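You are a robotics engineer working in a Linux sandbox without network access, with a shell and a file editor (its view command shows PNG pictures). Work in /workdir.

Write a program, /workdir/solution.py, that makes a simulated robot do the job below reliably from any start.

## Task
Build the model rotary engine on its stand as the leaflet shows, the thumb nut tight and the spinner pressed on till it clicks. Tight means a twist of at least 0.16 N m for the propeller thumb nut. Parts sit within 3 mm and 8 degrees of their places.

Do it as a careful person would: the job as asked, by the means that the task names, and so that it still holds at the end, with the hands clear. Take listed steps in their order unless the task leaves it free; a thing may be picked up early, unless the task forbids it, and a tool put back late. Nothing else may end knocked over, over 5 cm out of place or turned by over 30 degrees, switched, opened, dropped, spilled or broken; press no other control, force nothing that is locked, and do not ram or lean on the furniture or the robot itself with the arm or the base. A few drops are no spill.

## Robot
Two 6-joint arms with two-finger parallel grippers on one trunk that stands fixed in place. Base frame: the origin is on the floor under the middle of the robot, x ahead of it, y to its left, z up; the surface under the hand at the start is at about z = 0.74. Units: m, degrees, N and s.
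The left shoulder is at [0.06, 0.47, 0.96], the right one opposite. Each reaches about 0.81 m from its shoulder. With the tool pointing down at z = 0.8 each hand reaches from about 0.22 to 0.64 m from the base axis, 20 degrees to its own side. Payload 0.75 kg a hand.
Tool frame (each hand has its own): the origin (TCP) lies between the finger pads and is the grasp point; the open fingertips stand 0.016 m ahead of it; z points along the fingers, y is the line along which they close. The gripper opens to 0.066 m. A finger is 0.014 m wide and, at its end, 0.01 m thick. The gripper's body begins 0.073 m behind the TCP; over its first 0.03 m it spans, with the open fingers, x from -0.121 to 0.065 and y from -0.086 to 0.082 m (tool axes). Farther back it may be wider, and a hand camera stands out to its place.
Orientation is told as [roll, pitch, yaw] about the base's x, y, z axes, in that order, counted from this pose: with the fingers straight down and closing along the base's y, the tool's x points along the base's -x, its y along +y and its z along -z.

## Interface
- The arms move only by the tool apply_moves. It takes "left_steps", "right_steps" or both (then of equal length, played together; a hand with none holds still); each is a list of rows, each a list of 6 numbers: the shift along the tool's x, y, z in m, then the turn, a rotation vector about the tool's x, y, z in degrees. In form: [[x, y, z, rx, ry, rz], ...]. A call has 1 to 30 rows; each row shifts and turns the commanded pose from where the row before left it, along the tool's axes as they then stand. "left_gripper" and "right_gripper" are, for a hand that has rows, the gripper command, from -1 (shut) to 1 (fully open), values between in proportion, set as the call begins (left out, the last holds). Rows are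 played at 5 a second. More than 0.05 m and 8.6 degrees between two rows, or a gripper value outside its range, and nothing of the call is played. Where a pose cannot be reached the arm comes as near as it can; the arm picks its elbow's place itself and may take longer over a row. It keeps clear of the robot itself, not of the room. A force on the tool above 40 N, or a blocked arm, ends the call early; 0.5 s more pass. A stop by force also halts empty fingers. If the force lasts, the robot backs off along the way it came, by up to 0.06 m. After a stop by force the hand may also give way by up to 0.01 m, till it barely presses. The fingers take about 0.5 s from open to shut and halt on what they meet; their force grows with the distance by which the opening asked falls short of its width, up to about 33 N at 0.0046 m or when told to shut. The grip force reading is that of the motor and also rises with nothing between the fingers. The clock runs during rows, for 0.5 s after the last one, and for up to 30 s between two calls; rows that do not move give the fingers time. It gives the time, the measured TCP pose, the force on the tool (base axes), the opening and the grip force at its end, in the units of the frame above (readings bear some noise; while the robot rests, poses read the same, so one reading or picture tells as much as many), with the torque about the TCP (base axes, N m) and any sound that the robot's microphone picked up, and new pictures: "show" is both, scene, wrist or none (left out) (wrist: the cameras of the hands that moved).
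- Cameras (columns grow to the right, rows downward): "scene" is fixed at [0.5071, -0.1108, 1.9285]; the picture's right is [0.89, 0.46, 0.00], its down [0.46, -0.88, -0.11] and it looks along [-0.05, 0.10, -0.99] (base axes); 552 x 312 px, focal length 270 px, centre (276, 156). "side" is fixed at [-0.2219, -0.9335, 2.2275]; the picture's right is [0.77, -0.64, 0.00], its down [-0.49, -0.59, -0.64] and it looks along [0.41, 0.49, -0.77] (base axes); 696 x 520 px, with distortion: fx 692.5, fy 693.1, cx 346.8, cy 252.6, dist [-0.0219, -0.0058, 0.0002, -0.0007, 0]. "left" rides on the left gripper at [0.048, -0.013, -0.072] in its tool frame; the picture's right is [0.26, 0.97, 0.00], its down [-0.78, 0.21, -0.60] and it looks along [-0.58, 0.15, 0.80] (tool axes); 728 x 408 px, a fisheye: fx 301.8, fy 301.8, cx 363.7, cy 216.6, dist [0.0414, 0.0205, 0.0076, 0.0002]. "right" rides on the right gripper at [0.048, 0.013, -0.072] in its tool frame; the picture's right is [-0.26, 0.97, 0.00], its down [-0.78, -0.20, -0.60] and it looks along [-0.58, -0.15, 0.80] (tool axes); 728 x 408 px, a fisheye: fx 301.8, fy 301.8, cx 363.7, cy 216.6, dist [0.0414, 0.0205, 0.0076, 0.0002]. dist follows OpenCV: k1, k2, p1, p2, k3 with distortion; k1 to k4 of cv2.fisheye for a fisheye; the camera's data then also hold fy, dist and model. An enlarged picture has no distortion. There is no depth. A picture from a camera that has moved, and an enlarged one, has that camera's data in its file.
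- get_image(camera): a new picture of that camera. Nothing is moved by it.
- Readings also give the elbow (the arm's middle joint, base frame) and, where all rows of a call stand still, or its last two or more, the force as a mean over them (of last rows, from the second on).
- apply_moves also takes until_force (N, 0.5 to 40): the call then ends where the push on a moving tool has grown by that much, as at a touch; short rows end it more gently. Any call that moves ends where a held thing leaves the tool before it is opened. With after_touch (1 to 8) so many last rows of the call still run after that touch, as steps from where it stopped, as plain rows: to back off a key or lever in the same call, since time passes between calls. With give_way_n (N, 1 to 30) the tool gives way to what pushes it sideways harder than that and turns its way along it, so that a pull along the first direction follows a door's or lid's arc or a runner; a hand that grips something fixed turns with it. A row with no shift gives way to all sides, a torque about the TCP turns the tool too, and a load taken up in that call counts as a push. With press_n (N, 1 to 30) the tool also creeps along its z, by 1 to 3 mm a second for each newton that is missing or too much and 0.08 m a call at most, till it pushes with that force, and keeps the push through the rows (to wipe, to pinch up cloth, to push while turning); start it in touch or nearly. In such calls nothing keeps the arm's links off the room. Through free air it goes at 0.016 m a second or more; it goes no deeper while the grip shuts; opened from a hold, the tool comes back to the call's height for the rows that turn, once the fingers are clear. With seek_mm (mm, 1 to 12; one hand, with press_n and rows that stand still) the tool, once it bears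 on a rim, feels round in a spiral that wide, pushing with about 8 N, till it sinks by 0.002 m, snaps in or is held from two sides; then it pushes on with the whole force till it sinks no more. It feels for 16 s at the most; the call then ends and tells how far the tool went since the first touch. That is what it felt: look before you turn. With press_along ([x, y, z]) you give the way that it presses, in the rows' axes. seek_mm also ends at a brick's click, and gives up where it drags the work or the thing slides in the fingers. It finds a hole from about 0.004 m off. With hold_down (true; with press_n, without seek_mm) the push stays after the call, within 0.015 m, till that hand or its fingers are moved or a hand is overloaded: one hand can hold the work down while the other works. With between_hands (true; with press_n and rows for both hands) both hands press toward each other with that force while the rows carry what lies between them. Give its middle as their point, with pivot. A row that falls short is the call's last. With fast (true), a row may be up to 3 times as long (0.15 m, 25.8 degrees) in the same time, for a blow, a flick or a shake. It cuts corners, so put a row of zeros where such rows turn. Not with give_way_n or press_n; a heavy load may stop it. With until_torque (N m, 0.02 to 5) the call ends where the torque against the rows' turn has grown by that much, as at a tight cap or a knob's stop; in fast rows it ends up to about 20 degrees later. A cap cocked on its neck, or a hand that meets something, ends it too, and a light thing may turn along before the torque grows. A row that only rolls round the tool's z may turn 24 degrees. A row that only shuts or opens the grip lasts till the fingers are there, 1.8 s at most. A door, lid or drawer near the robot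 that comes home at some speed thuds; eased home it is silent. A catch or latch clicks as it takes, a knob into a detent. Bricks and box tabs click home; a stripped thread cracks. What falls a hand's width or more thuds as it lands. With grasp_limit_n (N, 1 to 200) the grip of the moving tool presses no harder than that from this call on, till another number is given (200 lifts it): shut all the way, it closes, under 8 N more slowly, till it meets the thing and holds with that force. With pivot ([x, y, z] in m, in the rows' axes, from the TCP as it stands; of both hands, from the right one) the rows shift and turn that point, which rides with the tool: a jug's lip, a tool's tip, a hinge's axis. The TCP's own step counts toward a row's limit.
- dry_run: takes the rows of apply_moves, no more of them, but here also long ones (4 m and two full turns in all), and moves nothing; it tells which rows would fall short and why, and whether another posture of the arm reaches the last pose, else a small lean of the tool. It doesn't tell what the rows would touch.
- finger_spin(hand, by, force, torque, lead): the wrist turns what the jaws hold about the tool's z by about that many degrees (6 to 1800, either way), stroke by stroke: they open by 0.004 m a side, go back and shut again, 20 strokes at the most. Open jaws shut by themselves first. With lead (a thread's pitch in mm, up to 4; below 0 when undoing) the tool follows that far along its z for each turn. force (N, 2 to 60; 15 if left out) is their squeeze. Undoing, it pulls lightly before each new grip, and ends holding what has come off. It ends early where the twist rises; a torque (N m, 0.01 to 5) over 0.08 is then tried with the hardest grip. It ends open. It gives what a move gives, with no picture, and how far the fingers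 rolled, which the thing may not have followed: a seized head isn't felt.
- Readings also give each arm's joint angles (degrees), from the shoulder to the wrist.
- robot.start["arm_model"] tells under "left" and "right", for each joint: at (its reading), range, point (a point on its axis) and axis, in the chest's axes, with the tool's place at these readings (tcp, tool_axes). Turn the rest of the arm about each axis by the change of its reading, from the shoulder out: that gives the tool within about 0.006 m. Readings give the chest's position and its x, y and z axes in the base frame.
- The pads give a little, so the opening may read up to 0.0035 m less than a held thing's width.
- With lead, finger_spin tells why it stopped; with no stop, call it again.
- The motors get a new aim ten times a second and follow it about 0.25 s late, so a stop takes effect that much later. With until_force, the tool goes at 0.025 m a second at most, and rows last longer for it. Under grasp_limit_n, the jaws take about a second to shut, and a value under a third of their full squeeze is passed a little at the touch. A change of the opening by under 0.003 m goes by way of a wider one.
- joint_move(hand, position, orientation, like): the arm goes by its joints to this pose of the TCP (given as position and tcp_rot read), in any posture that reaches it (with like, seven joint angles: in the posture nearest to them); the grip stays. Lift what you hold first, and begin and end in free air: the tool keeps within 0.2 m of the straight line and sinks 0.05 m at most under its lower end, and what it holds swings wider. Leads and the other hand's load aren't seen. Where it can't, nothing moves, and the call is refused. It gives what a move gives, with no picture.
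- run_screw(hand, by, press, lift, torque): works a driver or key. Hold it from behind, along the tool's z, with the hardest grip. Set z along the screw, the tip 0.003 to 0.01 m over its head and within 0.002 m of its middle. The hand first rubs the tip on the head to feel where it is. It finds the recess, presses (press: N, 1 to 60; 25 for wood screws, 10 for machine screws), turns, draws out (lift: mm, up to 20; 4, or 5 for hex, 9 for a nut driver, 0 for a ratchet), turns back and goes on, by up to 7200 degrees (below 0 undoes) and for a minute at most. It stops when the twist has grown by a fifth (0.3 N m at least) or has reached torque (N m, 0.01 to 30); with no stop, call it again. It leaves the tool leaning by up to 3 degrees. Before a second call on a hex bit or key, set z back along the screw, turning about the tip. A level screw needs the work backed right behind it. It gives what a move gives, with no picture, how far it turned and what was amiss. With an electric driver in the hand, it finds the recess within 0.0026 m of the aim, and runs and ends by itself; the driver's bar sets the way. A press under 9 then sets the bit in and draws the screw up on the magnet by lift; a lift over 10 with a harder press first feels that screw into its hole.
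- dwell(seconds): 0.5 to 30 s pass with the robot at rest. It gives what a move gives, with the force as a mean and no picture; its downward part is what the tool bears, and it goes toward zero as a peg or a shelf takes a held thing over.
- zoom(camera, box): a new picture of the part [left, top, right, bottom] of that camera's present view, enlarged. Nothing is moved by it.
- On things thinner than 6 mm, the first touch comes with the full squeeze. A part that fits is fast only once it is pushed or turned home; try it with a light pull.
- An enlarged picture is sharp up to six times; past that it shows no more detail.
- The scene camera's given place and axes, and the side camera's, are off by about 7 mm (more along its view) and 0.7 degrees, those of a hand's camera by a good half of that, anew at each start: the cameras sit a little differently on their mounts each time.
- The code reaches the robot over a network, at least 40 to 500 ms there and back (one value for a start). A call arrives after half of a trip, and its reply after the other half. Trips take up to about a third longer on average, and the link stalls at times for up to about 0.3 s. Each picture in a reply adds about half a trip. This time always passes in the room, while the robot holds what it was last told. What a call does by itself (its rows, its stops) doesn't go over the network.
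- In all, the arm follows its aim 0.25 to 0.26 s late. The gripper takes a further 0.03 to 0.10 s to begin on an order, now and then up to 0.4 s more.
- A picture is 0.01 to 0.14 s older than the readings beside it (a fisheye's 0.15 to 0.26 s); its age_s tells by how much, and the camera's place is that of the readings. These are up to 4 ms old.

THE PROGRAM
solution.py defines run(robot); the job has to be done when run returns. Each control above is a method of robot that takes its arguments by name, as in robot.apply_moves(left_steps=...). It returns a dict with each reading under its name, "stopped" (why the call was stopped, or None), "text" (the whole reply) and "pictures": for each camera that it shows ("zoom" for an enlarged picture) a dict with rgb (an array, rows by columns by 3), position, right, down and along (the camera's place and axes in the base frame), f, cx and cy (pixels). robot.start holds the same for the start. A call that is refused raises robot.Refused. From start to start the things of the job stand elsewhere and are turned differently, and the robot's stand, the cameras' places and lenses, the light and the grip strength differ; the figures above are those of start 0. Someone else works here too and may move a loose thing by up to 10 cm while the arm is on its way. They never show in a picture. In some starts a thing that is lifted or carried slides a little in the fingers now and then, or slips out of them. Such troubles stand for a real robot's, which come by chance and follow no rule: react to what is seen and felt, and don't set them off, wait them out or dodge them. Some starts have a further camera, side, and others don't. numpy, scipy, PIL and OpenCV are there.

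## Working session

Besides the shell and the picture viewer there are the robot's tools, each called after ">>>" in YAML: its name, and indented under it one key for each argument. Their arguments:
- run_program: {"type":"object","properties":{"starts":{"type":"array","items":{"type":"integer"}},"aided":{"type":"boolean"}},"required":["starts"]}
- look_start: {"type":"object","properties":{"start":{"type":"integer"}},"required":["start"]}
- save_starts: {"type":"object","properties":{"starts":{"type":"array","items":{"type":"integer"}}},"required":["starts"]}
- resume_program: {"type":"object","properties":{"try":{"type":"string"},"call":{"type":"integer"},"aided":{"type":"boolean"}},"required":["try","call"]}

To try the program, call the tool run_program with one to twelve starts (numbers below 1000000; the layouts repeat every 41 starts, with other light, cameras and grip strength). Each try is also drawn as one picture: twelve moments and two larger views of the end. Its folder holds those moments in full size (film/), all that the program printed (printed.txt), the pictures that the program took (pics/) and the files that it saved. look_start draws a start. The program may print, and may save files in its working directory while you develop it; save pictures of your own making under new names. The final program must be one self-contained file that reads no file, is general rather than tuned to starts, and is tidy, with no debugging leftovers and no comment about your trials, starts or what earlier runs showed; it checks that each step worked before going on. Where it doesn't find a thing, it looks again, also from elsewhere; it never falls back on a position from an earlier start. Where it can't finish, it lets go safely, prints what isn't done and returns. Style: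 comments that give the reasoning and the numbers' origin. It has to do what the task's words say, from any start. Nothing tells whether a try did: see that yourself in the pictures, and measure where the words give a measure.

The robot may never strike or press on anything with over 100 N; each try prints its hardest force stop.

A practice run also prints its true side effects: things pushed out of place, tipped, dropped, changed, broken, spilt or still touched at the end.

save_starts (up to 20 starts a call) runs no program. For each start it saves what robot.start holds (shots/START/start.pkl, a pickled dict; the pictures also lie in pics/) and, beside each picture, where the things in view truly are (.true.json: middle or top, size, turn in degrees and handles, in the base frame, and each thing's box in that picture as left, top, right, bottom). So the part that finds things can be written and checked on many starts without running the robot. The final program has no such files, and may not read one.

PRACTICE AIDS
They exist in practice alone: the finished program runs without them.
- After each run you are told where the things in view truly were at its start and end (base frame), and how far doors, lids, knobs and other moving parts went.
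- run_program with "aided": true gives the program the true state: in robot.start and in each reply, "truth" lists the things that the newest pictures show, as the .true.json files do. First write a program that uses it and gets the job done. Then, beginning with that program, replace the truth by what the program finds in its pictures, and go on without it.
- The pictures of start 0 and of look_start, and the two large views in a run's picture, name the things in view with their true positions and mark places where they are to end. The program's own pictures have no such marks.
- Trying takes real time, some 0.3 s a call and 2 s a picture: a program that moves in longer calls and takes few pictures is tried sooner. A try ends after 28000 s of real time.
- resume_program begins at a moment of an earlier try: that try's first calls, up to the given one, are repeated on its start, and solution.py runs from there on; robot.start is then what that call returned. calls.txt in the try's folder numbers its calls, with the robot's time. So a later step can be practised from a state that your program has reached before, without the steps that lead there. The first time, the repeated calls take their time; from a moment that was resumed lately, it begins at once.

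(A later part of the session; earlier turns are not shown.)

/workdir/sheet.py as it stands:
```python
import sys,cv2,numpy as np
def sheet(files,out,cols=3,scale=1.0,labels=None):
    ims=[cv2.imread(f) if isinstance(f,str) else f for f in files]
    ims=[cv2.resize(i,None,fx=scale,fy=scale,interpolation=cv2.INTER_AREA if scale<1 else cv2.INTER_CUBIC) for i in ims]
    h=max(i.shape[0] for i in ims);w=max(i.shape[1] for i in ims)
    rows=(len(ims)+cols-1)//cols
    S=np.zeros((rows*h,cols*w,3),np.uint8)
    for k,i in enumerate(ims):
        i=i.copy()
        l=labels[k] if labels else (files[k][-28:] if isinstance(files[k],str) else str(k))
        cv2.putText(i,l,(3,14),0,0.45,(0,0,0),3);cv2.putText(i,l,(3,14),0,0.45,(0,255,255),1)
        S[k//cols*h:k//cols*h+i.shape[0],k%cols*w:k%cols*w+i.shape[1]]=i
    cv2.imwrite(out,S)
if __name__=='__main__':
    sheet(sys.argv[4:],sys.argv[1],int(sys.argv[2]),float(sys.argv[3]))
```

```bash
cd /workdir && cat src/i_plan.py
```

```text
from h_bench import *

# ---------------------------------------------------------------- keeping clear, and choosing grasps

HAND_CLOUDS = {side: Shape().add(body).add(fingers_shape(FULL_OPENING)).cloud(10 * MM) for side, body in BODIES.items()}
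FINGER_CORNERS = np.concatenate([solid[3] for solid in FINGER.solids])
BODY_CORNERS = {side: np.concatenate([solid[3] for solid in body.solids]) for side, body in BODIES.items()}


class Space:
    """What an arm must keep clear of: the bench, the things on it, and maybe the other hand."""

    def __init__(self, bench, arm, without=(), other=None, more=()):
        self.bench, self.arm = bench, arm
        clouds = [thing.cloud() for thing in bench.things if thing not in without] + list(more)
        self.points = np.concatenate(clouds + ([apply(other.tool(), HAND_CLOUDS[other.side])] if other else [[Z * 9]]))
        self.tree = cKDTree(self.points)

    def hand(self, T, opening):
        """The hand's clearance. Body and forearm are known less exactly than the fingers and get a margin."""
        local = apply(inv(T), self.points)
        local = local[np.all(np.abs(local - [-0.03, 0, -0.1]) < [0.125, 0.11, 0.15], 1)]
        folded = np.c_[local[:, 0], np.abs(local[:, 1]) - opening / 2, local[:, 2]]
        tips = FINGER_CORNERS + Y * opening / 2
        fingers, body = apply(T, np.r_[tips, tips * [1, -1, 1]]), apply(T, BODY_CORNERS[self.arm.side])
        wrist = apply(T, -0.2 * Z)
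        forearm = wrist + np.outer([0, 0.05, 0.1], unit(self.arm.shoulder + 0.25 * Z - wrist))
        return min(FINGER.distances(folded).min(initial=0.03), self.bench.headroom(fingers).min(),
                   BODIES[self.arm.side].distances(local).min(initial=0.03) - 3 * MM,
                   self.bench.headroom(body).min() - 6 * MM, self.tree.query(forearm)[0].min() - 0.045,
                   norm((body - self.arm.shoulder)[:, :2]).min() - 0.11)

    def load(self, points):
        return min(self.tree.query(points, distance_upper_bound=0.05)[0].min(), self.bench.headroom(points).min())

    def route(self, goal, opening, load=None, margin=22 * MM):
        """Joint angles that swing the hand to a goal, lifted just enough over whatever stands between.

        load is the points of a held thing in the tool's frame.
        """
        arm = self.arm
        ends = arm.tool(), arm.tool(goal)
        count = int(max(2, norm(gap(*ends)[:3]) / (15 * MM), np.abs(goal - arm.q).max() / (4 * DEG)))
        shares = np.linspace(0, 1, count + 1)
        swing = [arm.q + (goal - arm.q) * share for share in shares]
        poses = [arm.tool(q) for q in swing]
        for T, share in zip(poses, shares):
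            T[2, 3] = ends[0][2, 3] + (ends[1][2, 3] - ends[0][2, 3]) * share

        def clearance(q):
            T = arm.tool(q)
            points = apply(T, TIP[None] if load is None else load)
            # Loose things may have been moved, so the route also stays above any of them, known or not.
            return min(self.hand(T, opening), self.load(points), points[:, 2].min() - 22 * MM)

        def lifted(i, lift):
            # What this much lift doesn't clear is the leaflet, so from there on the hand also draws back.
            return arm.toward(shifted(poses[i], min(lift, 0.22) * Z - max(lift - 0.22, 0) * X), swing[i])

        # Near its ends a route need be no clearer than they are.
        places = np.array([T[:3, 3] for T in poses])
        needed = np.min([np.full(count + 1, margin)] + [clearance(swing[i]) - 2 * MM + 0.7 * norm(places - places[i])
                                                        for i in (0, -1)], 0)
        lifts, checked = np.zeros(count + 1), np.full(count + 1, -1.0)
        apart = np.abs(np.arange(count + 1) - np.arange(count + 1)[:, None])
        while np.any(lifts > checked + MM):
            for i in np.nonzero(lifts > checked + MM)[0]:
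                while clearance(lifted(i, lifts[i])) < needed[i]:
                    lifts[i] += 15 * MM
                    if lifts[i] > 0.35:
                        raise Trouble('there is no free way for the %s hand' % arm.side)
                checked[i] = lifts[i]
            lifts = (lifts - 15 * MM * apart).max(1)
        # The arm trails its aim and cuts corners, so it rises a step early.
        lifts = np.maximum(lifts, (lifts - 15 * MM * np.maximum(apart - 1, 0)).max(1))
        rise, fall = (np.arange(0, lift, 20 * MM)[1:] for lift in lifts[[0, -1]])
        over = [lifted(i, lifts[i]) for i in range(count + 1)]
        return ([lifted(0, lift) for lift in rise] + over[:1] * (2 if len(rise) else 1) + over[1:-1][1::2 if load is None else 1]
                + over[-1:] * (2 if len(fall) else 1) + [lifted(count, lift) for lift in fall[::-1]] + [goal])


def gripping(tip, axes):
    """The tool's pose with the middle of its fingertips at a point."""
    return pose(tip - axes @ TIP, axes)


def way_out(T):
    """The direction in which open fingers leave a thing: as near to straight up as their plane allows."""
    return unit(Z - T[:3, 1] * T[2, 1])


CHORD = 12 * MM         # crankcase and cover are wider than the opening, so they are taken this far off their middle
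WIDTHS = {CYLINDER: 20.6 * MM, CRANKCASE: 63 * MM, COVER: 62 * MM}


def width_of(kind):
    return WIDTHS.get(kind, 2 * kind.radius)


def opening_for(kind):
    return min(width_of(kind) + (8 if kind is CYLINDER else 11) * MM, FULL_OPENING)


@functools.cache
def grasps_of(kind):
    """All ways to hold a kind, as tool poses in its frame, and their costs."""
    found = []
    if kind is CYLINDER:
        for along, depth, pitch, aside, flip in itertools.product((30, 40, 24), (7, 4), np.arange(-45, 46, 7.5),
                                                                  np.arange(-135, 136, 7.5), (0, np.pi)):
            R = turn(X * aside * DEG) @ turn(Y * pitch * DEG) @ HAND_DOWN @ turn(Z * flip)
            found.append((gripping((X * along + R[:, 2] * depth) * MM, R),
                          (along != 30) + 0.7 * (depth < 7) + (pitch / 35) ** 2 + (wrap(aside, 45) / 12) ** 2))
    else:
        # The fingertips stay above spokes; beside the thin washer they go as low as its pedestal lets them.
        clear = {INTAKE: 7, PUSH_RODS: 4.5, WASHER: -1.8}.get(kind, 1.5) * MM
        # Seen from a flat of the nine-sided parts, the flanks at the chord are within 10 degrees of parallel.
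        yaws = NINTHS + np.pi if kind in WIDTHS else np.arange(0, 360, 10) * DEG
        for yaw, pitch, flip, higher in itertools.product(yaws, np.arange(0, 51, 5) * DEG, (0, np.pi), (0, 2.7 * MM)):
            R = turn(Z * yaw) @ turn(-Y * pitch) @ HAND_DOWN @ turn(Z * flip)
            ahead = -CHORD - TIP_WIDTH / 2 * np.cos(pitch) if kind in WIDTHS else 6 * MM * np.sin(pitch)
            tip = ahead * radial(yaw) + Z * (clear + higher + TIP_WIDTH / 2 * np.sin(pitch))
            found.append((gripping(tip, R), (pitch / (45 * DEG)) ** 2 + 0.5 * (flip > 0) + 2 * (higher > 0)))
    return np.array([T for T, _ in found]), np.array([cost for _, cost in found])


class Goal:
    """Where a thing may be let go, what that choice costs, and from how high it comes down to there.

    seat is where it then comes to rest. A goal on the bench has the arm and grasp that are to take it on, if any.
    """

    def __init__(self, T, cost=0.0, rise=30 * MM, seat=None, on_bench=False, then=None):
        self.pose, self.cost, self.rise, self.seat = T, cost, rise, T if seat is None else seat
        self.on_bench, self.then = on_bench, then


Move = collections.namedtuple('Move', 'cost arm grasp goal')


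def crossing(arm, poses):
    """A cost for a hand that leans toward the other arm, whose camera is to watch from there."""
    toward_other = unit((arm.shoulder * [1, -1, 1] - poses[..., :3, 3])[..., :2])
    return (np.maximum(-np.sum(poses[..., :2, 2] * toward_other, -1) - 0.1, 0) / 0.2) ** 2


def slant(poses):
    """A cost for fingers that close on a slant above the bench, where the lower one has no room."""
    sine = np.abs(poses[..., 2, 1])
    return np.where((sine < 0.55) & (poses[..., 2, 2] < -0.4), (sine / 0.3) ** 2, np.inf)


def choose(bench, arms, thing, goals, held=None, picking=True, limit=30.0):
    """The cheapest move of a thing to a goal with both ends in reach and clear; None if there is none.

    held is the grasp already made, if any; picking False leaves aside how the thing lies now.
    """
    kind, opening = thing.kind, opening_for(thing.kind)
    grasps, costs = grasps_of(kind) if held is None else (held[None], np.zeros(1))
    picking, options = picking and held is None, []
    for a, arm in enumerate(arms):
        first = costs + (arm.strain(thing.pose @ grasps) + slant(thing.pose @ grasps) if picking else 0)
        usable = np.nonzero(first < limit)[0]
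        for m, goal in enumerate(goals):
            places = goal.pose @ grasps[usable]
            total = first[usable] + goal.cost + (slant(places) if goal.on_bench else crossing(arm, places))
            keep = total < limit
            places, total = places[keep], total[keep] + arm.strain(places[keep])
            places[:, 2, 3] += goal.rise
            total += arm.strain(places)
            options.append(np.c_[total, np.tile([a, m], (len(total), 1)), usable[keep]][total < limit])
    options = np.concatenate(options + [np.zeros((0, 4))])
    # Of the thing itself, only spokes and blades are in the hand's way.
    outer = thing.cloud()[(norm(kind.cloud[:, :2]) > kind.radius + 5 * MM) & (kind is not CYLINDER)]
    spaces, known = {arm: Space(bench, arm, [thing], more=[outer] * picking) for arm in arms}, {}

    def free(arm, T, rise, least):
        key = arm, rise, tuple(np.round(T[:3].ravel(), 3))
        if key not in known:
            space = spaces.setdefault(arm, None) or Space(bench, arm, [thing])
            shifts = [0 * Z, 12 * MM * way_out(T), 30 * MM * way_out(T), *np.outer(np.arange(1, 4) / 3, rise * Z)[:3 * bool(rise)]]
            known[key], spaces[arm] = all(space.hand(shifted(T, by), opening) > least for by in shifts), space
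        return known[key]

    for cost, *index in options[np.argsort(options[:, 0])]:
        arm, goal, grasp = arms[int(index[0])], goals[int(index[1])], grasps[int(index[2])]
        if ((not picking or free(arm, thing.pose @ grasp, 0, 0.5 * MM))
                and (goal.then is None or free(goal.then.arm, goal.seat @ goal.then.grasp, 0, 0.5 * MM))
                and free(arm, goal.pose @ grasp, goal.rise, 0.3 * MM if held is None else -1 * MM)):
            log('  choose', kind.name, arm.side, 'cost %.1f' % cost, 'checks', len(known), 'z', grasp[:3, 2], 'tip', apply(grasp, TIP) / MM, 'q', np.round(arm.rough(goal.pose @ grasp) / DEG), 'at', np.round(goal.pose[:3, 3] / MM), level=1 + (not picking and held is None))  #dev
            return Move(cost, arm, grasp, goal)
        if len(known) > 3000:
            break
    return None


def roll_of(T):
    """How far a lying cylinder is rolled from having its post up."""
    return np.arctan2(T[2, 1], T[2, 2])


def spots(bench, thing, wanted=(), count=160):
    """Goals on free parts of the mat, the cheaper the nearer they bring a thing to one of the moves wanted."""
    kind = thing.kind
    others = cKDTree(np.concatenate([other.cloud()[:, :2] for other in bench.things if other is not thing]))
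    places = bench.middle + np.stack(np.meshgrid(*[np.arange(0.03 - size, size - 0.02, 0.025) for size in MAT_SIZE / 2], 0), -1).reshape(-1, 3)
    places = places[others.query(places[:, :2])[0] > min(kind.radius, 20 * MM) + 15 * MM]
    outline = kind.cloud[ConvexHull(kind.cloud).vertices]
    outline = np.r_[outline, kind.cloud[::len(kind.cloud) // 60]] - kind.middle
    poses, costs = [], []
    # A cylinder rests on any flat of its eight-sided barrel.
    for roll in np.arange(-90, 91, 45) * DEG if kind is CYLINDER else [0]:
        for yaw in np.arange(0, 360, 30 if kind.fold < 2 else 15) * DEG:
            R = turn(Z * yaw) @ turn(X * roll)
            points = places[:, None] + outline @ R.T
            room = others.query(points[..., :2], distance_upper_bound=0.04)[0].min(1).clip(0, 0.04)
            for place, gap_left in zip(*(values[(room > 8 * MM) & bench.on_mat(points, 5 * MM).all(1)] for values in (places, room))):
                poses.append(pose(place - R @ kind.middle + Z * (kind.height if kind is CYLINDER else kind.height / 2), R))
                costs.append(2 * (1 - gap_left / 0.04) ** 2 + 2 * norm(place - thing.middle))
    if not poses:
        return []
    poses, costs = np.array(poses), np.array(costs)
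    onward = np.zeros((1, len(poses)))
    if wanted:
        onward = np.array([move.cost + np.minimum(move.arm.strain(poses @ move.grasp) + slant(poses @ move.grasp),
                                                  # Where one step is not enough, each 45 degrees of roll needs another.
                                                  8 + 6 * np.abs(roll_of(poses.T.swapaxes(0, 1)) + lean_of(move.grasp)) / (45 * DEG)
                                                  if kind is CYLINDER else np.inf) for move in wanted])
    costs = costs + onward.min(0)
    # Each roll and each half of the mat keeps its share, since the cheapest may be out of the first arm's reach.
    groups = np.round(poses[:, 2, 1] * 3) * 100 + np.floor((poses[:, 1, 3] - bench.middle[1]) / 0.11)
    rank = np.zeros(len(poses))
    for group in np.unique(groups):
        members = np.nonzero(groups == group)[0]
        rank[members[np.argsort(costs[members])]] = np.arange(len(members))
    goals = []
    for i in np.argsort(costs + 1.5 * rank)[:count]:
        then = wanted[np.argmin(onward[:, i])] if wanted and np.isfinite(costs[i]) else None
        then = then if then and np.isfinite(then.arm.strain(poses[i] @ then.grasp) + slant(poses[i] @ then.grasp)) else None
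        goals.append(Goal(shifted(poses[i], 0.5 * MM * Z), costs[i], 25 * MM, poses[i], True, then))
    return goals


def lean_of(grasp):
    """How far a grasp is rolled about a cylinder's axis."""
    return np.arctan2(grasp[1, 2], -grasp[2, 2])


def seats_on_shaft(stand, kind):
    """The places of a disc. Where the hand would meet the shaft, it may slide the last bit by itself."""
    goals = []
    for yaw in NINTHS[::3] if kind.fold == 3 else np.arange(0, 360, 10) * DEG:
        seat = stand.pose @ pose(Z * kind.seat, turn(Z * yaw))
        for slide in np.array([0, 4, 8, 16, 28]) * MM:
            if slide < 5 * MM or kind.seat + slide < (ROD_TOP - 15) * MM:
                goals.append(Goal(shifted(seat, Z * slide), slide / (5 * MM), (SHAFT_TOP + 12) * MM - kind.seat - slide, seat))
    return goals


def slot_pose(crankcase, slot):
    """A cylinder's place: its flange in the middle of the slot's play, and on the slot's floor."""
    return crankcase @ spun(Z * NINTHS[slot]) @ pose(np.array([25.05, 0, 12]) * MM)
```

```bash
cd /workdir && cat src/j_hands.py src/k_build.py dev3.py solution.py lg.sh
```

```text
from i_plan import *

# ---------------------------------------------------------------- looking round, and handling one thing


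def extent(thing, margin, whole=False):
    """Points round the part of a thing that matters in a close picture."""
    if whole or thing.kind is CYLINDER:
        points = thing.cloud()[::7]
    else:
        points = apply(thing.pose, thing.kind.radius * radial(np.arange(16) * np.pi / 8) + np.arange(16)[:, None] % 2 * Z * thing.kind.height)
    return (points[:, None] + margin * np.r_[np.eye(3), -np.eye(3)]).reshape(-1, 3)


class Hands:
    """Both arms at the bench. One thing is held at a time; grip is its pose in the holder's tool frame."""

    def __init__(self, robot):
        self.robot = robot
        self.arms = [Arm(robot, side, pose(Z * MAT_HEIGHT)) for side in ('right', 'left')]
        self.bench = self.holder = self.held = self.grip = None

    def other(self, arm):
        return self.arms[arm is self.arms[0]]

    @staticmethod
    def parking(arm):
        return hand_down([0.3, np.sign(arm.shoulder[1]) * 0.47, 0.25])

    # ---- the first look round

    def survey(self):
        """Looks over the mat with each hand's camera in turn. The same pictures teach each arm its errors."""
        for arm in self.arms:
            arm.jump(arm.solve(self.parking(arm)))
        middle = None
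        for _ in range(3):
            if middle is None:
                cameras = [name for name in ('scene', 'side') if name in self.robot.start['pictures']]
                middle = find_mat([self.robot.get_image(camera=name)['pictures'][name] for name in cameras])
        if middle is None:
            raise Trouble('the mat is not to be seen')
        views, stands = [], []
        for arm in self.arms:
            way, own = np.sign(arm.shoulder[1]), []
            # Swinging the hand between pictures tells the camera's seat from the joints' offsets.
            for x, y, swing in ((-1, 2, 40), (-1, 1, -70), (-1, 0, 0), (1, 0, 30), (1, 1, -40), (1, 2, 70)):
                arm.follow(arm.line(arm.looking(middle + [0.1 * x, 0.19 * y * way, 0], 0.36, -way * swing * DEG)), learn=True, still=3)
                own.append(wide_view(arm))
                arm.sight(own[-1])
            arm.follow(arm.line(self.parking(arm)))
            if len(arm.sightings) < 4:
                raise Trouble('the %s camera does not show the grid' % arm.side)
            arm.calibrate()
            for view in own:
                arm.place(view)
            stands += Bench(middle).search(own, [STAND])
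            views += own
        if len(stands) < 2:
            raise Trouble('the stand is not to be seen')
        # Each arm knows its place only up to whole squares; the stand ties the two together.
        self.arms[1].shift_frame(np.round((stands[0].middle - stands[1].middle) / GRID) * GRID * [1, 1, 0])
        for view in views:
            self.arms[view.side == 'left'].place(view)
            view.__dict__.pop('fingers', None)
        self.bench = Bench(middle)
        self.bench.measure(views)
        self.bench.search(views)
        for view in views: show('survey', view)  #dev
        for t in self.bench.things: log(t.kind.name, t.pose[:3, 3] / MM, 'yaw %.0f tilt %.0f merit %.2f' % (heading(t.pose) / DEG, t.tilt / DEG, t.merit), level=1)  #dev

    # ---- moving about

    def go(self, arm, T, opening=None):
        """Takes a hand to a pose in free air, after sending the other one aside if it is in the way."""
        goal, other = arm.solve(T, 0), self.other(arm)
        if goal is None:
            raise Trouble('a place is out of the %s arm\'s reach' % arm.side)

        def spine(arm, q):
            here, _, joints = arm.true_chain(q)
            return np.r_[np.linspace(here[:3, 3], joints[4], 4), np.linspace(joints[4], joints[2], 4)]

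        swept = np.concatenate([spine(arm, q) for q in np.linspace(arm.q, goal, 8)])
        if (norm(swept[:, None] - spine(other, other.q)).min() < 0.19 and other is not self.holder
                and norm(gap(other.tool(), self.parking(other))[:3]) > 0.05):
            self.travel(other, other.solve(self.parking(other)))
        self.travel(arm, goal, opening)

    def travel(self, arm, goal, opening=None):
        loaded = arm is self.holder
        space = Space(self.bench, arm, [self.held], self.other(arm))
        path = space.route(goal, max(arm.opening, opening or 0), apply(self.grip, self.held.kind.cloud[::3]) if loaded else None)
        arm.follow(path, learn=True, opening=opening, still=2)
        self.check(arm)

    def check(self, arm):
        if arm is self.holder and arm.opening < width_of(self.held.kind) - 12 * MM:
            raise Trouble('the %s slipped out of the fingers' % self.held.kind.name)
        if arm.stopped:
            raise Trouble('the %s arm was stopped: %s' % (arm.side, arm.stopped))

    def shift(self, arm, by, **options):
        """A straight move nearby."""
        T = shifted(arm.tool(), by)
        arm.follow(arm.line(T, 10 * MM) or [arm.toward(T, arm.q)], **options)
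        self.check(arm)

    def take_bearings(self, arm):
        """Sights the mat's grid from the present posture, since an arm's errors change with its posture."""
        grid = self.bench.middle + np.stack(np.meshgrid(*[np.arange(-size, size, 0.02) for size in MAT_SIZE / 2], 0), -1).reshape(-1, 3)
        local = apply(inv(arm.tool()), grid)
        seen = apply(inv(arm.camera()), grid)
        pixels, size = to_pixels(arm.lens, seen), np.array(arm.lens['rgb'].shape[1::-1])
        clear = (np.all((pixels > 0) & (pixels < size), 1) & (unit(seen)[:, 2] > 0.5)
                 & ~fingers_shape(arm.opening).hides(local, arm.camera_seat()[:3, 3]))
        if clear.sum() > 30:
            middle = np.clip(np.average(pixels[clear], 0, norm(seen[clear]) ** -3), 140, size - 140)
            view, before = arm.zoom([*(middle - 140), *(middle + 140)]), arm.tool()
            ok = arm.sight(view)
            log('  bearings', arm.side, ok, gap(before, arm.tool()) / U, gap(arm.camera(), arm.sightings[-1][1]) / U, level=1); show('bearings', view)  #dev

    def face(self, arm, point, distance, lean=0.0, aside=0.0):
        """Turns a camera onto a point, from farther off where the hand would come too near to something."""
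        space = Space(self.bench, arm, [self.held])
        for more in (0, 0.04, 0.08, 0.13):
            T = arm.looking(point, distance + more, 0, lean, aside)
            if T is not None and space.hand(T, FULL_OPENING) > 20 * MM:
                if norm(gap(arm.tool(), T)) > 0.03:
                    self.go(arm, T)
                return True
        return False

    # ---- one thing

    def inspect(self, thing):
        """Measures a loose thing from two sides. Returns it, or None if it is no longer there."""
        kind, views = thing.kind, []
        arm = min(self.arms, key=lambda arm: norm((thing.middle - arm.shoulder)[:2]))
        for aside in (-18 * DEG, 18 * DEG):
            if self.face(arm, thing.middle, 0.3 if kind is PROPELLER else 0.2, 8 * DEG, aside):
                self.take_bearings(arm)
                views.append(arm.zoom_on(extent(thing, 25 * MM, kind is PROPELLER)))
        for view in views:
            arm.place(view)
        if not views:
            return None
        self.bench.things.remove(thing)
        found = self.bench.search(views, [kind])
        if not found:
            return None
        thing = found[0]
        if kind is CYLINDER:
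            exact = fit_cylinder(views, [thing.pose], True)
            thing.pose, thing.spread = exact.pose, exact.spread
        self.bench.search(views, [PEG])
        log(' inspect', kind.name, thing.pose[:3, 3] / MM, 'z', thing.pose[:3, 2], 'merit %.2f' % thing.merit)  #dev
        for view in views: show('inspect', view, thing)  #dev
        return thing

    def pick(self, arm, thing, grasp):
        kind = thing.kind
        self.go(arm, shifted(thing.pose @ grasp, 35 * MM * Z), opening_for(kind))
        self.take_bearings(arm)
        # A last look, with the camera of the hand that grasps: the errors of that arm then cancel.
        view, before = arm.zoom_on(extent(thing, 8 * MM)), thing.pose
        thing.spread = spread_of([1.5 * MM, 1.5 * MM, 0.5 * MM], np.array([0.5, 0.5, 1]) * DEG)
        share = thing.measure(view, 3 * MM)
        log(' before', gap(before, thing.pose) / U, 'share %.2f' % share)  #dev
        show('before', view, thing)  #dev
        if share < 0.25:
            raise Trouble('the %s has been moved' % kind.name)
        T = thing.pose @ grasp
        arm.settle(shifted(T, (kind.height + 12 * MM) * Z), 0.8 * MM, 6 * MM)
        left = arm.sink(T)
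        self.check(arm)
        log(' at grasp', gap(T, arm.tool()) / U)  #dev
        if left > 3 * MM:
            raise Trouble('the fingers do not get down beside the %s' % kind.name)
        arm.send([], opening=0, still=4)
        log(' shut', '%.1f' % (arm.opening / MM), arm.squeeze, gap(T, arm.tool()) / U)  #dev
        self.holder, self.held, self.grip = arm, thing, inv(arm.tool()) @ thing.pose
        self.check(arm)
        self.shift(arm, 35 * MM * Z, still=2)
        # The fingers have centred the thing between them.
        self.grip = shifted(self.grip, -Y * apply(self.grip, kind.middle)[1])
        self.find_grip([arm.zoom_on(extent(self.carried(), 12 * MM))])

    def carried(self):
        """The held thing, at the pose that the readings and the grip give."""
        self.held.pose = self.holder.tool() @ self.grip
        return self.held

    def tool_for(self, T):
        """The tool's pose that brings the held thing to a pose."""
        return T @ inv(self.grip)

    def occluders(self, view, without=None):
        """What may hide something from a view: the model so far, and the other arm's hand."""
        shapes = [(part.kind.sketch, part.pose) for part in self.bench.things if part.placed and part is not without]
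        arm = self.arms[view.side == 'right']
        return shapes + [(fingers_shape(arm.opening), arm.tool()), (BODIES[arm.side], arm.tool())]

    def find_grip(self, views):
        """Measures where the thing lies between the fingers. Says whether the pictures showed it well.

        It may have slid along the pads or tipped between them, so a poor fit leads to a wider search.
        """
        tool, kind, expected = self.holder.tool(), self.held.kind, self.carried().pose
        others = [self.occluders(view) for view in views]

        def fitted(T, reaches):
            trial = Thing(kind, T, None)
            for reach in reaches:
                trial.spread = spread_of([reach, 0.8 * MM, reach], np.array([3, 4, 2]) * DEG, tool[:3, :3])
                trial.share = np.mean([trial.measure(view, reach, hiding, kind.shape if reach < 1.1 * MM else None)
                                       for view, hiding in zip(views, others)])
            return trial

        fits = [fitted(expected, (1.5 * MM, 1 * MM)), fitted(expected, (3 * MM, 1 * MM))]
        if max(fit.share for fit in fits) < 0.6:
            pad = apply(tool, TIP - 4 * MM * Z)
            seeds = [pose(pad + tool[:3, :3] @ [x * MM, 0, z * MM], turn(tool[:3, 1] * angle * DEG)) @ pose(-pad) @ expected
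                     for x in range(-9, 10, 3) for z in range(-6, 10, 3) for angle in range(-14, 15, 7)]
            seeds.sort(key=lambda T: -self.held.seen(views[-1:], T, 1.5 * MM))
            fits += [fitted(T, (3 * MM, 1 * MM)) for T in seeds[:4]]
        best = max(fits, key=lambda fit: fit.share)
        if best.share > 0.3:
            self.grip = inv(tool) @ best.pose
        log(' grip', gap(expected, best.pose) / U, np.array([fit.share for fit in fits]), 'opening %.1f' % (self.holder.opening / MM))  #dev
        for view in views: show('grip', view, self.carried(), *[t for t in self.bench.things if t.placed and t.kind is (CRANKCASE if kind is CYLINDER else STAND)])  #dev
        return best.share > 0.3

    def relate(self, reference, focus):
        """Measures the held thing against a part of the model, with both hands' cameras.

        Each picture shows both, so the arms' errors cancel; what is left of them goes into the grip.
        """
        points = np.r_[extent(self.carried(), 10 * MM), focus]
        views = [self.other(self.holder).zoom_on(points), self.holder.zoom_on(points)]
        self.find_model(reference, views)
        return self.find_grip(views)

    def find_model(self, reference, views):
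        """Follows the stand, which is heavy but loose, by one part of the model; then sets each view right by that part."""
        others = [self.occluders(view, reference) + ([(self.held.kind.sketch, self.carried().pose)] if self.held else []) for view in views]
        for _ in range(2):
            trial = Thing(reference.kind, reference.pose, None)
            for reach in (3 * MM, 1.2 * MM):
                trial.spread = spread_of([reach, reach, 0.1 * MM], np.array([0.05, 0.05, 1]) * DEG)
                shares = [trial.measure(view, reach, hiding) for view, hiding in zip(views, others)]
            log(' model', gap(reference.pose, trial.pose) / U, np.array(shares))  #dev
            if min(shares) > 0.3:
                break
            if max(shares) <= 0.3:
                return False
            views, others = [views[np.argmax(shares)]], [others[np.argmax(shares)]]
        moved = nudged(reference.pose, gap(reference.pose, trial.pose) * [1, 1, 0, 0, 0, 1]) @ inv(reference.pose)
        for part in self.bench.things:
            part.pose = moved @ part.pose if part.placed else part.pose
        for view, hiding in zip(views, others):
            trial = Thing(reference.kind, reference.pose, spread_of(0.6 * MM, 0.05 * DEG))
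            trial.measure(view, 1 * MM, hiding)
            log('  view', view.side, gap(reference.pose, trial.pose)[:3] / MM, level=1)  #dev
            view.pose = shifted(view.pose, reference.pose[:3, 3] - trial.pose[:3, 3])
        return True

    def let_go(self, T):
        """Opens, lifts the hand clear, and notes the thing as lying at a pose."""
        arm, thing = self.holder, self.held
        arm.follow([arm.q], opening=opening_for(thing.kind), still=3)
        thing.pose, self.holder, self.held = T, None, None
        self.shift(arm, 30 * MM * Z)
from j_hands import *

# ---------------------------------------------------------------- building the engine


class Builder(Hands):

    @property
    def stand(self):
        return self.bench.all(STAND)[0]

    def on_axis(self, height):
        return apply(self.stand.pose, Z * height * MM)

    def above(self, T):
        """How far the held thing is above a pose."""
        return self.carried().pose[2, 3] - T[2, 3]

    def slide_down(self, T):
        """Takes the held thing down what guides it, and rocks it a little where it sticks. Returns the height left."""
        arm, stalls = self.holder, 0
        while self.above(T) > 0.7 * MM and stalls < 3:
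            left = self.above(T)
            # A push that is held back must not turn sideways, or friction wedges the part on its guide.
            push = -Z * (0.5 + min(left / (8 * MM), 1.5) + 1.5 * stalls)
            low = shifted(T, Z * max(left - (2 if stalls else 7) * MM, 0))
            rocks = np.array([[1, 0, 2], [0, 1, -2], [-1, 0, 2], [0, -1, -2]] * bool(stalls) + [[0, 0, 0]]) * 0.8 * DEG * stalls
            arm.follow([arm.toward(self.tool_for(nudged(low, np.r_[0, 0, 0, rock])), arm.q) for rock in rocks.repeat(2, 0)], push=push)
            self.check(arm)
            stalls = stalls + 1 if left - self.above(T) < 0.3 * min(left, 8 * MM) else 0
            log('   slide', gap(T, self.carried().pose) / U, stalls, level=1)  #dev
        return self.above(T)

    def line_up(self, T, reference, focus, within):
        """Holds the thing just above a pose, measuring and correcting till the pictures agree."""
        arm = self.holder
        for _ in range(4):
            before = self.grip
            self.relate(reference, focus)
            arm.settle(self.tool_for(shifted(T, 5 * MM * Z)), within, 2.5 * MM, 0.8 * DEG)
            self.check(arm)
            log(' over', gap(T, self.carried().pose) / U)  #dev
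            if norm(gap(before, self.grip) / np.r_[[1 * MM] * 3, [1.5 * DEG] * 3]) < 1 and _:
                return

    def fit_disc(self, kind, hold=False):
        self.stand.placed = True
        thing = self.inspect(self.bench.all(kind)[0])
        goals = seats_on_shaft(self.stand, kind)
        arm, grasp, goal = choose(self.bench, self.arms, thing, goals)
        self.pick(arm, thing, grasp)
        _, _, goal = choose(self.bench, [arm], thing, goals, inv(self.grip))
        self.face(self.other(arm), self.on_axis(110), 0.36, 50 * DEG)

        def at(height):
            return shifted(goal.seat, Z * (height * MM - kind.seat))

        self.go(arm, self.tool_for(at(SHAFT_TOP + 14)))
        entry = ROD_TOP if kind is RING else SHAFT_TOP
        if kind is RING:
            arm.follow(arm.line(self.tool_for(at(entry + 14)), 8 * MM), learn=True, still=2)
        self.take_bearings(arm)
        focus = np.array([self.on_axis(entry - 30)])
        for _ in range(4):
            self.line_up(at(entry), self.stand, focus, 0.5 * MM)
            left = arm.sink(self.tool_for(at(entry - 8)), 4 * MM, 2 * MM)
            log(' entry left %.1f' % (left / MM), gap(at(entry - 8), self.carried().pose) / U)  #dev
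            if left < 3 * MM or hold:
                break
            arm.follow(arm.line(self.tool_for(at(entry + 8)), 5 * MM), still=2)
        else:
            raise Trouble('the %s does not go onto the stand' % kind.name)
        left = self.slide_down(goal.pose)
        log(' left %.1f' % (left / MM))  #dev
        self.relate(self.stand, np.array([self.on_axis(SHAFT_TOP)]))
        log(' seen', gap(goal.seat, self.carried().pose) / U)  #dev
        if hold:
            return
        self.let_go(goal.seat)
        thing.placed = True
        view = self.other(arm).zoom_on(extent(thing, 30 * MM))  #dev
        t = Thing(kind, goal.seat, LEANING); share = t.measure(view, 2 * MM, self.occluders(view, thing))  #dev
        log(' placed', gap(goal.seat, t.pose) / U, share); show('placed', view, thing)  #dev

    def feel_in(self, T):
        """Lands the held thing lightly on the rim round pose T and slides it about till it drops in."""
        arm = self.holder
        for i in range(22):
            aside = 0.22 * MM * np.sqrt(max(i - 3, 0)) * radial(2.4 * i)
            miss = gap(self.carried().pose, T)[:3]
            if miss[2] > 2 * MM:
                return True
            arm.creep((miss + aside) * [1, 1, 0] + arm.give(-0.8 * Z), learn=False)
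            self.check(arm)
            log('   feel', gap(T, self.carried().pose) / U, level=1)  #dev
        return False
"""dev harness: logging, overlays, checkpoints"""
import sys,os,pickle,time,traceback,glob; sys.path.insert(0,'/workdir/src'); sys.path.insert(0,'/workdir')
from dev2 import *
import a_geom
exec('from %s import *'%sorted(glob.glob('/workdir/src/?_*.py'))[-1].split('/')[-1][:-3])
KINDS={k.name:k for k in KIT}
def _kind(n): return KINDS[n]
Kind.__reduce__=lambda self:(_kind,(self.name,))
class Proxy:
    def __init__(s,r,n=0): s._r=r; s.n=n; s.Refused=r.Refused; s.start=r.start; s.clock=0; s.last=None
    def __getattr__(s,k):
        f=getattr(s._r,k)
        def g(**a):
            s.n+=1; o=f(**a); s.clock=o.get('clock',s.clock); s.last=o
            if k in('apply_moves','joint_move','dwell','finger_spin'):
                snd=[l for l in o['text'].split('\n') if 'sound' in l.lower() or 'heard' in l.lower()]
                if snd or o.get('stopped'): _log('    !!',snd,o.get('stopped') or '')
            return o
        return g
ST={}
def _log(*a,level=0):
    r=ST.get('robot'); P('%d|%d|%d'%(level,r.n if r else 0,r.clock if r else 0),*a)
def _show(tag,v,*things):
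    d=View.__new__(View); d.__dict__.update({k:x for k,x in v.__dict__.items() if k not in('fingers',)})
    keep(d,tag,things=[(t.kind.name,t.pose.copy()) for t in things],call=ST['robot'].n); _log('  pic',len(LOG)-1,tag,level=2)
def save(job,name):
    r=job.robot; job.robot=None
    for a in job.arms: a.robot=None
    pickle.dump((job,r.n),open('ck_%s.pkl'%name,'wb')); job.robot=r
    for a in job.arms: a.robot=r
    _log('== checkpoint',name,r.n,'cpu %.0f'%time.process_time())
def begin(robot,cls,ck=None):
    HOOKS['log']=_log; HOOKS['show']=_show
    if ck:
        job,n=pickle.load(open(ck,'rb')); job.__class__=cls; r=Proxy(robot,n); job.robot=r
        for a in job.arms: a.robot=r
    else: r=Proxy(robot); job=cls(r)
    ST['robot']=r; return job
def guarded(f):
    def run(robot):
        try: f(robot)
        except Exception: _log(traceback.format_exc()); print(traceback.format_exc()[-300:])
    return run
import sys; sys.path.insert(0,'/workdir')
from dev3 import *
def cylinders(job):
    case=job.bench.all(CRANKCASE)[0]
    free=list(range(9))
    for n in range(4):
        thing=min([t for t in job.bench.all(CYLINDER) if not t.placed],key=lambda t:t.tilt+norm(t.middle-job.stand.middle))
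        thing=job.inspect(thing)
        goals=[Goal(slot_pose(case.pose,s),0,26*MM) for s in free]
        arm,grasp,goal=choose(job.bench,job.arms,thing,goals); slot=free.pop(goals.index(goal)); log('slot',slot,heading(goal.pose)/DEG)
        job.pick(arm,thing,grasp)
        job.face(job.other(arm),job.on_axis(110),0.36,50*DEG)
        mouth=lambda: shifted(slot_pose(case.pose,slot),16*MM*Z)
        job.go(arm,job.tool_for(shifted(mouth(),12*MM*Z))); job.take_bearings(arm)
        for h in (5,2.5):
            job.relate(case,extent(case,2*MM))
            arm.settle(job.tool_for(shifted(mouth(),h*MM*Z)),0.4*MM,1.5*MM,0.8*DEG); log(' over',gap(mouth(),job.carried().pose)/U)
        ok=job.feel_in(mouth()); log('in',ok)
        if not ok: job.relate(case,extent(case,2*MM)); return
        log('left',job.slide_down(slot_pose(case.pose,slot))/MM)
        job.relate(case,extent(case,2*MM)); log(' seen',gap(slot_pose(case.pose,slot),job.carried().pose)/U)
        job.let_go(slot_pose(case.pose,slot)); thing.placed=True
        show('placed',job.other(arm).zoom_on(extent(thing,10*MM)),thing)
        save(job,'cyl%d'%n)
def top(job):
    for k in (COVER,PUSH_RODS,BOSS,PROPELLER,WASHER):
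        job.fit_disc(k); save(job,k.name.split()[-1])
    job.fit_disc(NUT,True); arm=job.holder; nut=job.held; w=job.other(arm); save(job,'nut')
    def look():
        v=w.zoom_on(extent(job.stand,0)[:1]*0+ball(job.on_axis(140),0.035))
        t=max((Thing(NUT,shifted(job.stand.pose,Z*h*MM),spread_of([0.5*MM,0.5*MM,2*MM],0.5*DEG)).fit([v],2*MM) for h in range(124,154,2)),key=lambda t:t.share)
        log('nut',t.pose[:3,3]/MM,t.share,'tool',arm.tool()[:3,3]/MM); show('nut',v,t)
    for i in range(8):
        o=job.robot.finger_spin(hand=arm.side,by=720,lead=1.5,torque=0.2); arm._heard(o); log(o['text'][:400].replace('\n',' / ')); look()
@guarded
def run(robot):
    job=begin(robot,Builder); job.survey(); save(job,'survey')
    for k in (RING,INTAKE,CRANKCASE):
        job.fit_disc(k); save(job,k.name.split()[0])
    (cylinders if os.getcwd().endswith('start4') else top)(job)
#!/bin/bash
# lg.sh run maxlevel [grep]
for d in $(ls -d /workdir/runs/$1); do echo "## $d"; awk -F'|' -v m=${2:-0} '!/^[0-9]\|/ || $1<=m' $d/log.txt | sed 's/^[0-9]|//; s/  */ /g; s/\[ /[/g; s/ \]/]/g' | grep -E "${3:-.}"; done
```

```bash
cd /workdir && cat t12.py && cat pv.py dev2.py | head -90 && ./lg.sh '024*start45' 0 | tail -45
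```

```text
"""slot feasibility for stand positions"""
from dev3 import *
job,n=pickle.load(open('runs/024_start45/ck_crankcase.pkl','rb'))
a_geom.HOOKS['log']=lambda *a,**k:0
b=job.bench; model=[t for t in b.things if t.placed]; P0=[t.pose.copy() for t in model]; S0=job.stand.pose.copy(); m0=b.middle.copy(); b.leaflet=(-1,1)
for x,y,yaw in eval(sys.argv[1]):
    M=pose([x,y,0],turn(Z*yaw*DEG))@inv(S0); b.things=list(model); b.middle=np.array([x-0.04,y,0])
    for t,p in zip(model,P0): t.pose=M@p
    case=b.all(CRANKCASE)[0]; free=list(range(9)); out=[]; t0=time.time(); c=Thing(CYLINDER,pose([0,0,1]),None)
    while free:
        near=[s for s in free if len(free)==9 or (s+1)%9 not in free or (s-1)%9 not in free]
        mv={s:choose(b,job.arms,c,[Goal(slot_pose(case.pose,s),0,24*MM)],picking=False) for s in near}
        s=max(near,key=lambda s:mv[s].cost if mv[s] else 99); m=mv[s]; free.remove(s); b.things.append(Thing(CYLINDER,slot_pose(case.pose,s),None))
        h=heading(slot_pose(case.pose,s))/DEG
        out.append('%4.0f:'%h+('%s%4.1f a%3.0f p%3.0f'%(m.arm.side[0],m.cost,lean_of(m.grasp)/DEG,np.arcsin(-m.grasp[0,2])/DEG) if m else ' NONE'))
    print(x,y,'|'.join(out),'%.0fs'%(time.time()-t0))
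"""python3 pv.py run cols scale idx... -> v/a.png with overlays (idx may be a tag; suffix r = raw)"""
from dev3 import *
from sheet import sheet
run=sorted(glob.glob('/workdir/runs/'+sys.argv[1]))[-1]; L=pickle.load(open(run+'/views.pkl','rb')); ims=[];lab=[]
for a in sys.argv[4:]:
    raw=a[0].isdigit() and a.endswith('r'); a=a[:-1] if raw else a
    ix=range(int(a.split('-')[0]),int(a.split('-')[-1])+1) if a[0].isdigit() else [i for i,d in enumerate(L) if d['tag']==a]
    for i in ix:
        d=L[i]; v=View.__new__(View); v.__dict__.update(d); v._slopes={}; v.rgb=cv2.imread(d['file'])[...,::-1].copy()
        im=overlay(v,[] if raw else [(KINDS[n].sketch,inv(v.pose)@T) for n,T in d['things']],own_fingers(v)); k=728/max(im.shape)
        ims.append(cv2.resize(im,None,fx=k,fy=k)); lab.append('%d %s %s'%(i,d['tag'],d.get('side','')[:1]))
sheet(ims,'/workdir/v/a.png',int(sys.argv[2]),float(sys.argv[3]),lab)
import sys,os,pickle; sys.path.insert(0,'/workdir/src')
from d_shape import *
np.set_printoptions(precision=2,suppress=True,linewidth=200)
def down(p,yaw=0,pitch=0,roll=0): return pose(p,turn(Z*yaw*DEG)@turn(-Y*pitch*DEG)@turn(X*roll*DEG)@HAND_DOWN)
LOG=[]
def keep(v,tag,**k):
    f='im%03d.jpg'%len(LOG); cv2.imwrite(f,v.rgb[...,::-1],[1,98,cv2.IMWRITE_JPEG_SAMPLING_FACTOR,cv2.IMWRITE_JPEG_SAMPLING_FACTOR_444])
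    d={a:b for a,b in v.__dict__.items() if a!='rgb' and not a.startswith('_')}; d.update(k,tag=tag,file=os.path.abspath(f)); LOG.append(d); pickle.dump(LOG,open('views.pkl','wb'))
def views(run):
    out=[]
    for d in pickle.load(open(run+'/views.pkl','rb')):
        v=View.__new__(View); v.__dict__.update(d); v._lines=None; v._slopes={}; v.rgb=cv2.imread(d['file'])[...,::-1].copy(); out.append(v)
    return out
def ball(p,r): return np.array(p)+r*np.r_[np.eye(3),-np.eye(3)]
def go(a,T,**k):
    path=a.line(T)
    if path is None: P('unreachable',T[:3,3]); return None
    a.follow(path,**k)
    if a.stopped: P('STOP',a.stopped)
    return True
def travel(a,T,z=0.22,**k):
    H=a.tool()
    if H[2,3]<z-0.02: go(a,shifted(H,Z*(z-H[2,3])))
    if T[2,3]<z-0.02: go(a,shifted(T,Z*(z-T[2,3])))
    return go(a,T,**k)
_out=[]
def P(*a):
    if not _out: _out.append(open('log.txt','w'))
    print(*a,file=_out[0],flush=True)
U=np.r_[[MM]*3,[DEG]*3]

import json
def view_png(f):
    p=json.load(open(f[:-4]+'.json')); p['rgb']=cv2.imread(f)[...,::-1].copy(); return View(p)
def ortho(v,C,T,ur,vr,res=0.1):
    """resample plane z=0 of pose T (world) over ranges in mm, with ruler"""
    u=np.arange(ur[0],ur[1],res); w=np.arange(vr[1],vr[0],-res); G=np.stack(np.meshgrid(u,w),-1)
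    P=np.concatenate([G*MM,np.zeros(G.shape[:2]+(1,))],-1); px=v.project(apply(inv(C)@T,P)).astype(np.float32)
    o=cv2.remap(v.rgb,px,None,cv2.INTER_CUBIC)[...,::-1].copy(); st=5 if ur[1]-ur[0]<90 else 10
    for a in range(int(np.ceil(ur[0]/st)*st),int(ur[1]),st):
        x=int((a-ur[0])/res); cv2.putText(o,str(a),(x-6,o.shape[0]-4),0,0.35,(0,255,255),1)
        for b in range(int(np.ceil(vr[0]/st)*st),int(vr[1]),st):
            y=int((vr[1]-b)/res); cv2.drawMarker(o,(x,y),(255,0,255),0,3); cv2.putText(o,str(b),(1,y+4),0,0.35,(0,255,255),1)
    return o
def on_plane(v,C,px,z=0):
    d=v.rays(px)@C[:3,:3].T; return C[:3,3]+d*((z-C[2,3])/d[...,2])[...,None]
def overlay(v,items,cover=None,im=None):
    im=v.rgb[...,::-1].copy() if im is None else im
    for k,(sh,T) in enumerate(items):
        e=seen_edges(v,sh,T,cover)
        if not len(e[0]): continue
        px,n=edge_pixels(v,T,*e[:2]); off,st=edges_near(v,px,n,4); ok=(st/(1+(off/2)**2)**2).max(1)>0.35
        for p,o in zip(px,ok): cv2.circle(im,tuple(np.int32(np.round(p*16))),20,[(255,255,0),(255,0,255),(0,255,255)][k%3] if o else (0,0,255),-1,cv2.LINE_AA,4)
    return im
241|380 model [-0.54 -0.59 -0. -0. 0. 0.4] [0.58 0.69]
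241|380 grip [-0.3 0.37 -0.82 -0.11 0.04 0.33] [0.79 0.79] opening 62.3
241|380 over [-0.3 0.1 4. -0.45 0.26 0.26]
244|383 entry left 1.5 [-0.41 0.71 1.87 0.72 -0.28 0.42]
253|394 left -0.5
258|397 model [0.06 0.25 -0.06 -0. -0.01 -0.05] [0.65 0.75]
258|397 grip [0.15 0.01 0.13 0.18 -0.19 -0.14] [0.84 0.84] opening 62.3
258|397 seen [-0.08 0.01 -0.52 0.28 -0.24 -0.04]
262|402 placed [-0.48 0.39 -0.1 0.03 -0.1 0.19] 0.907788793023481
262|402 == checkpoint crankcase 262 cpu 99
272|414 inspect crankcase cover [485.32 -59.49 -0.58] z [0. -0. 1.] merit 0.73
272|414 choose crankcase cover left cost 0.4 checks 2 tool z [0.21 -0.37 -0.91] x [-0.45 0.78 -0.42] q [39.56 29.96 93.74 -6.85 29.41 16.86] drop 0
278|428 before [-0.04 -0.67 0.11 -0.02 -0.01 0.05] share 0.87
284|434 at grasp [-0.45 0.75 -2.11 -0.1 0.21 -0.04]
285|436 shut 60.8 33.5 [-0.1 0.92 -2.1 -0.11 0.04 0.]
293|443 grip [0.27 -0.15 0.19 -0. -0.02 -0.3] [0.88 0.87] opening 60.5
293|443 choose crankcase cover left cost 0.0 checks 1 tool z [0.21 -0.37 -0.91] x [-0.46 0.78 -0.42] q [39.61 30.08 94.08 -7.02 28.96 17.41] drop 0
304|465 model [-0.53 -0.01 -0.02 0. -0.01 -0.32] [0.93 0.75]
304|465 grip [0.36 -0.08 -0.11 0.16 0.29 -0.02] [0.42 0.42 0.42 0.42 0.42 0.42] opening 60.5
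311|476 over [0.28 -0.34 6. -0.38 -0.71 -0.02]
316|479 model [-1.35 0.07 -0.03 0.01 0.01 0.05] [0.93 0.83]
316|479 grip [-0.49 0.09 0.12 0.09 0.16 -0.01] [0.42 0.42 0.42 0.42 0.42 0.2] opening 60.5
321|487 over [0.42 0.22 4.15 0.12 0.03 -0.02]
324|490 entry left 1.4 [0.11 -0.37 2.01 -1.05 -1.16 -0.1]
331|500 left -1.4
336|503 model [1.04 -0.18 0.02 0. -0.01 0.16] [0.83 0.56]
336|503 grip [0.71 -0.48 1.37 -0.71 -0.08 -0.27] [0.19 0.4 0.4 0.4 0.22 0.4] opening 60.5
336|503 seen [0.07 -0.42 -0.19 -0.47 -0.02 -0.5]
340|508 placed [0. 0. 0. -0. -0. 0.] 0.0
340|508 == checkpoint cover 340 cpu 113
350|521 inspect push rod ring [583.53 -294.92 -0.14] z [-0. -0. 1.] merit 0.86
350|521 Traceback (most recent call last):
 File "/workdir/dev3.py", line 41, in run
 try: f(robot)
 ~^^^^^^^
 File "solution.py", line 40, in run
 (cylinders if os.getcwd().endswith('start4') else top)(job)
 ~~~~~~~~~~~~~~~~~~~~~~~~~~~~~~~~~~~~~~~~~~~~~~~~~~~~~~^^^^^
 File "solution.py", line 27, in top
 job.fit_disc(k); save(job,k.name.split()[-1])
 ~~~~~~~~~~~~^^^
 File "/workdir/src/k_build.py", line 50, in fit_disc
 arm, grasp, goal = choose(self.bench, self.arms, thing, goals)
 ^^^^^^^^^^^^^^^^
TypeError: cannot unpack non-iterable NoneType object
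```

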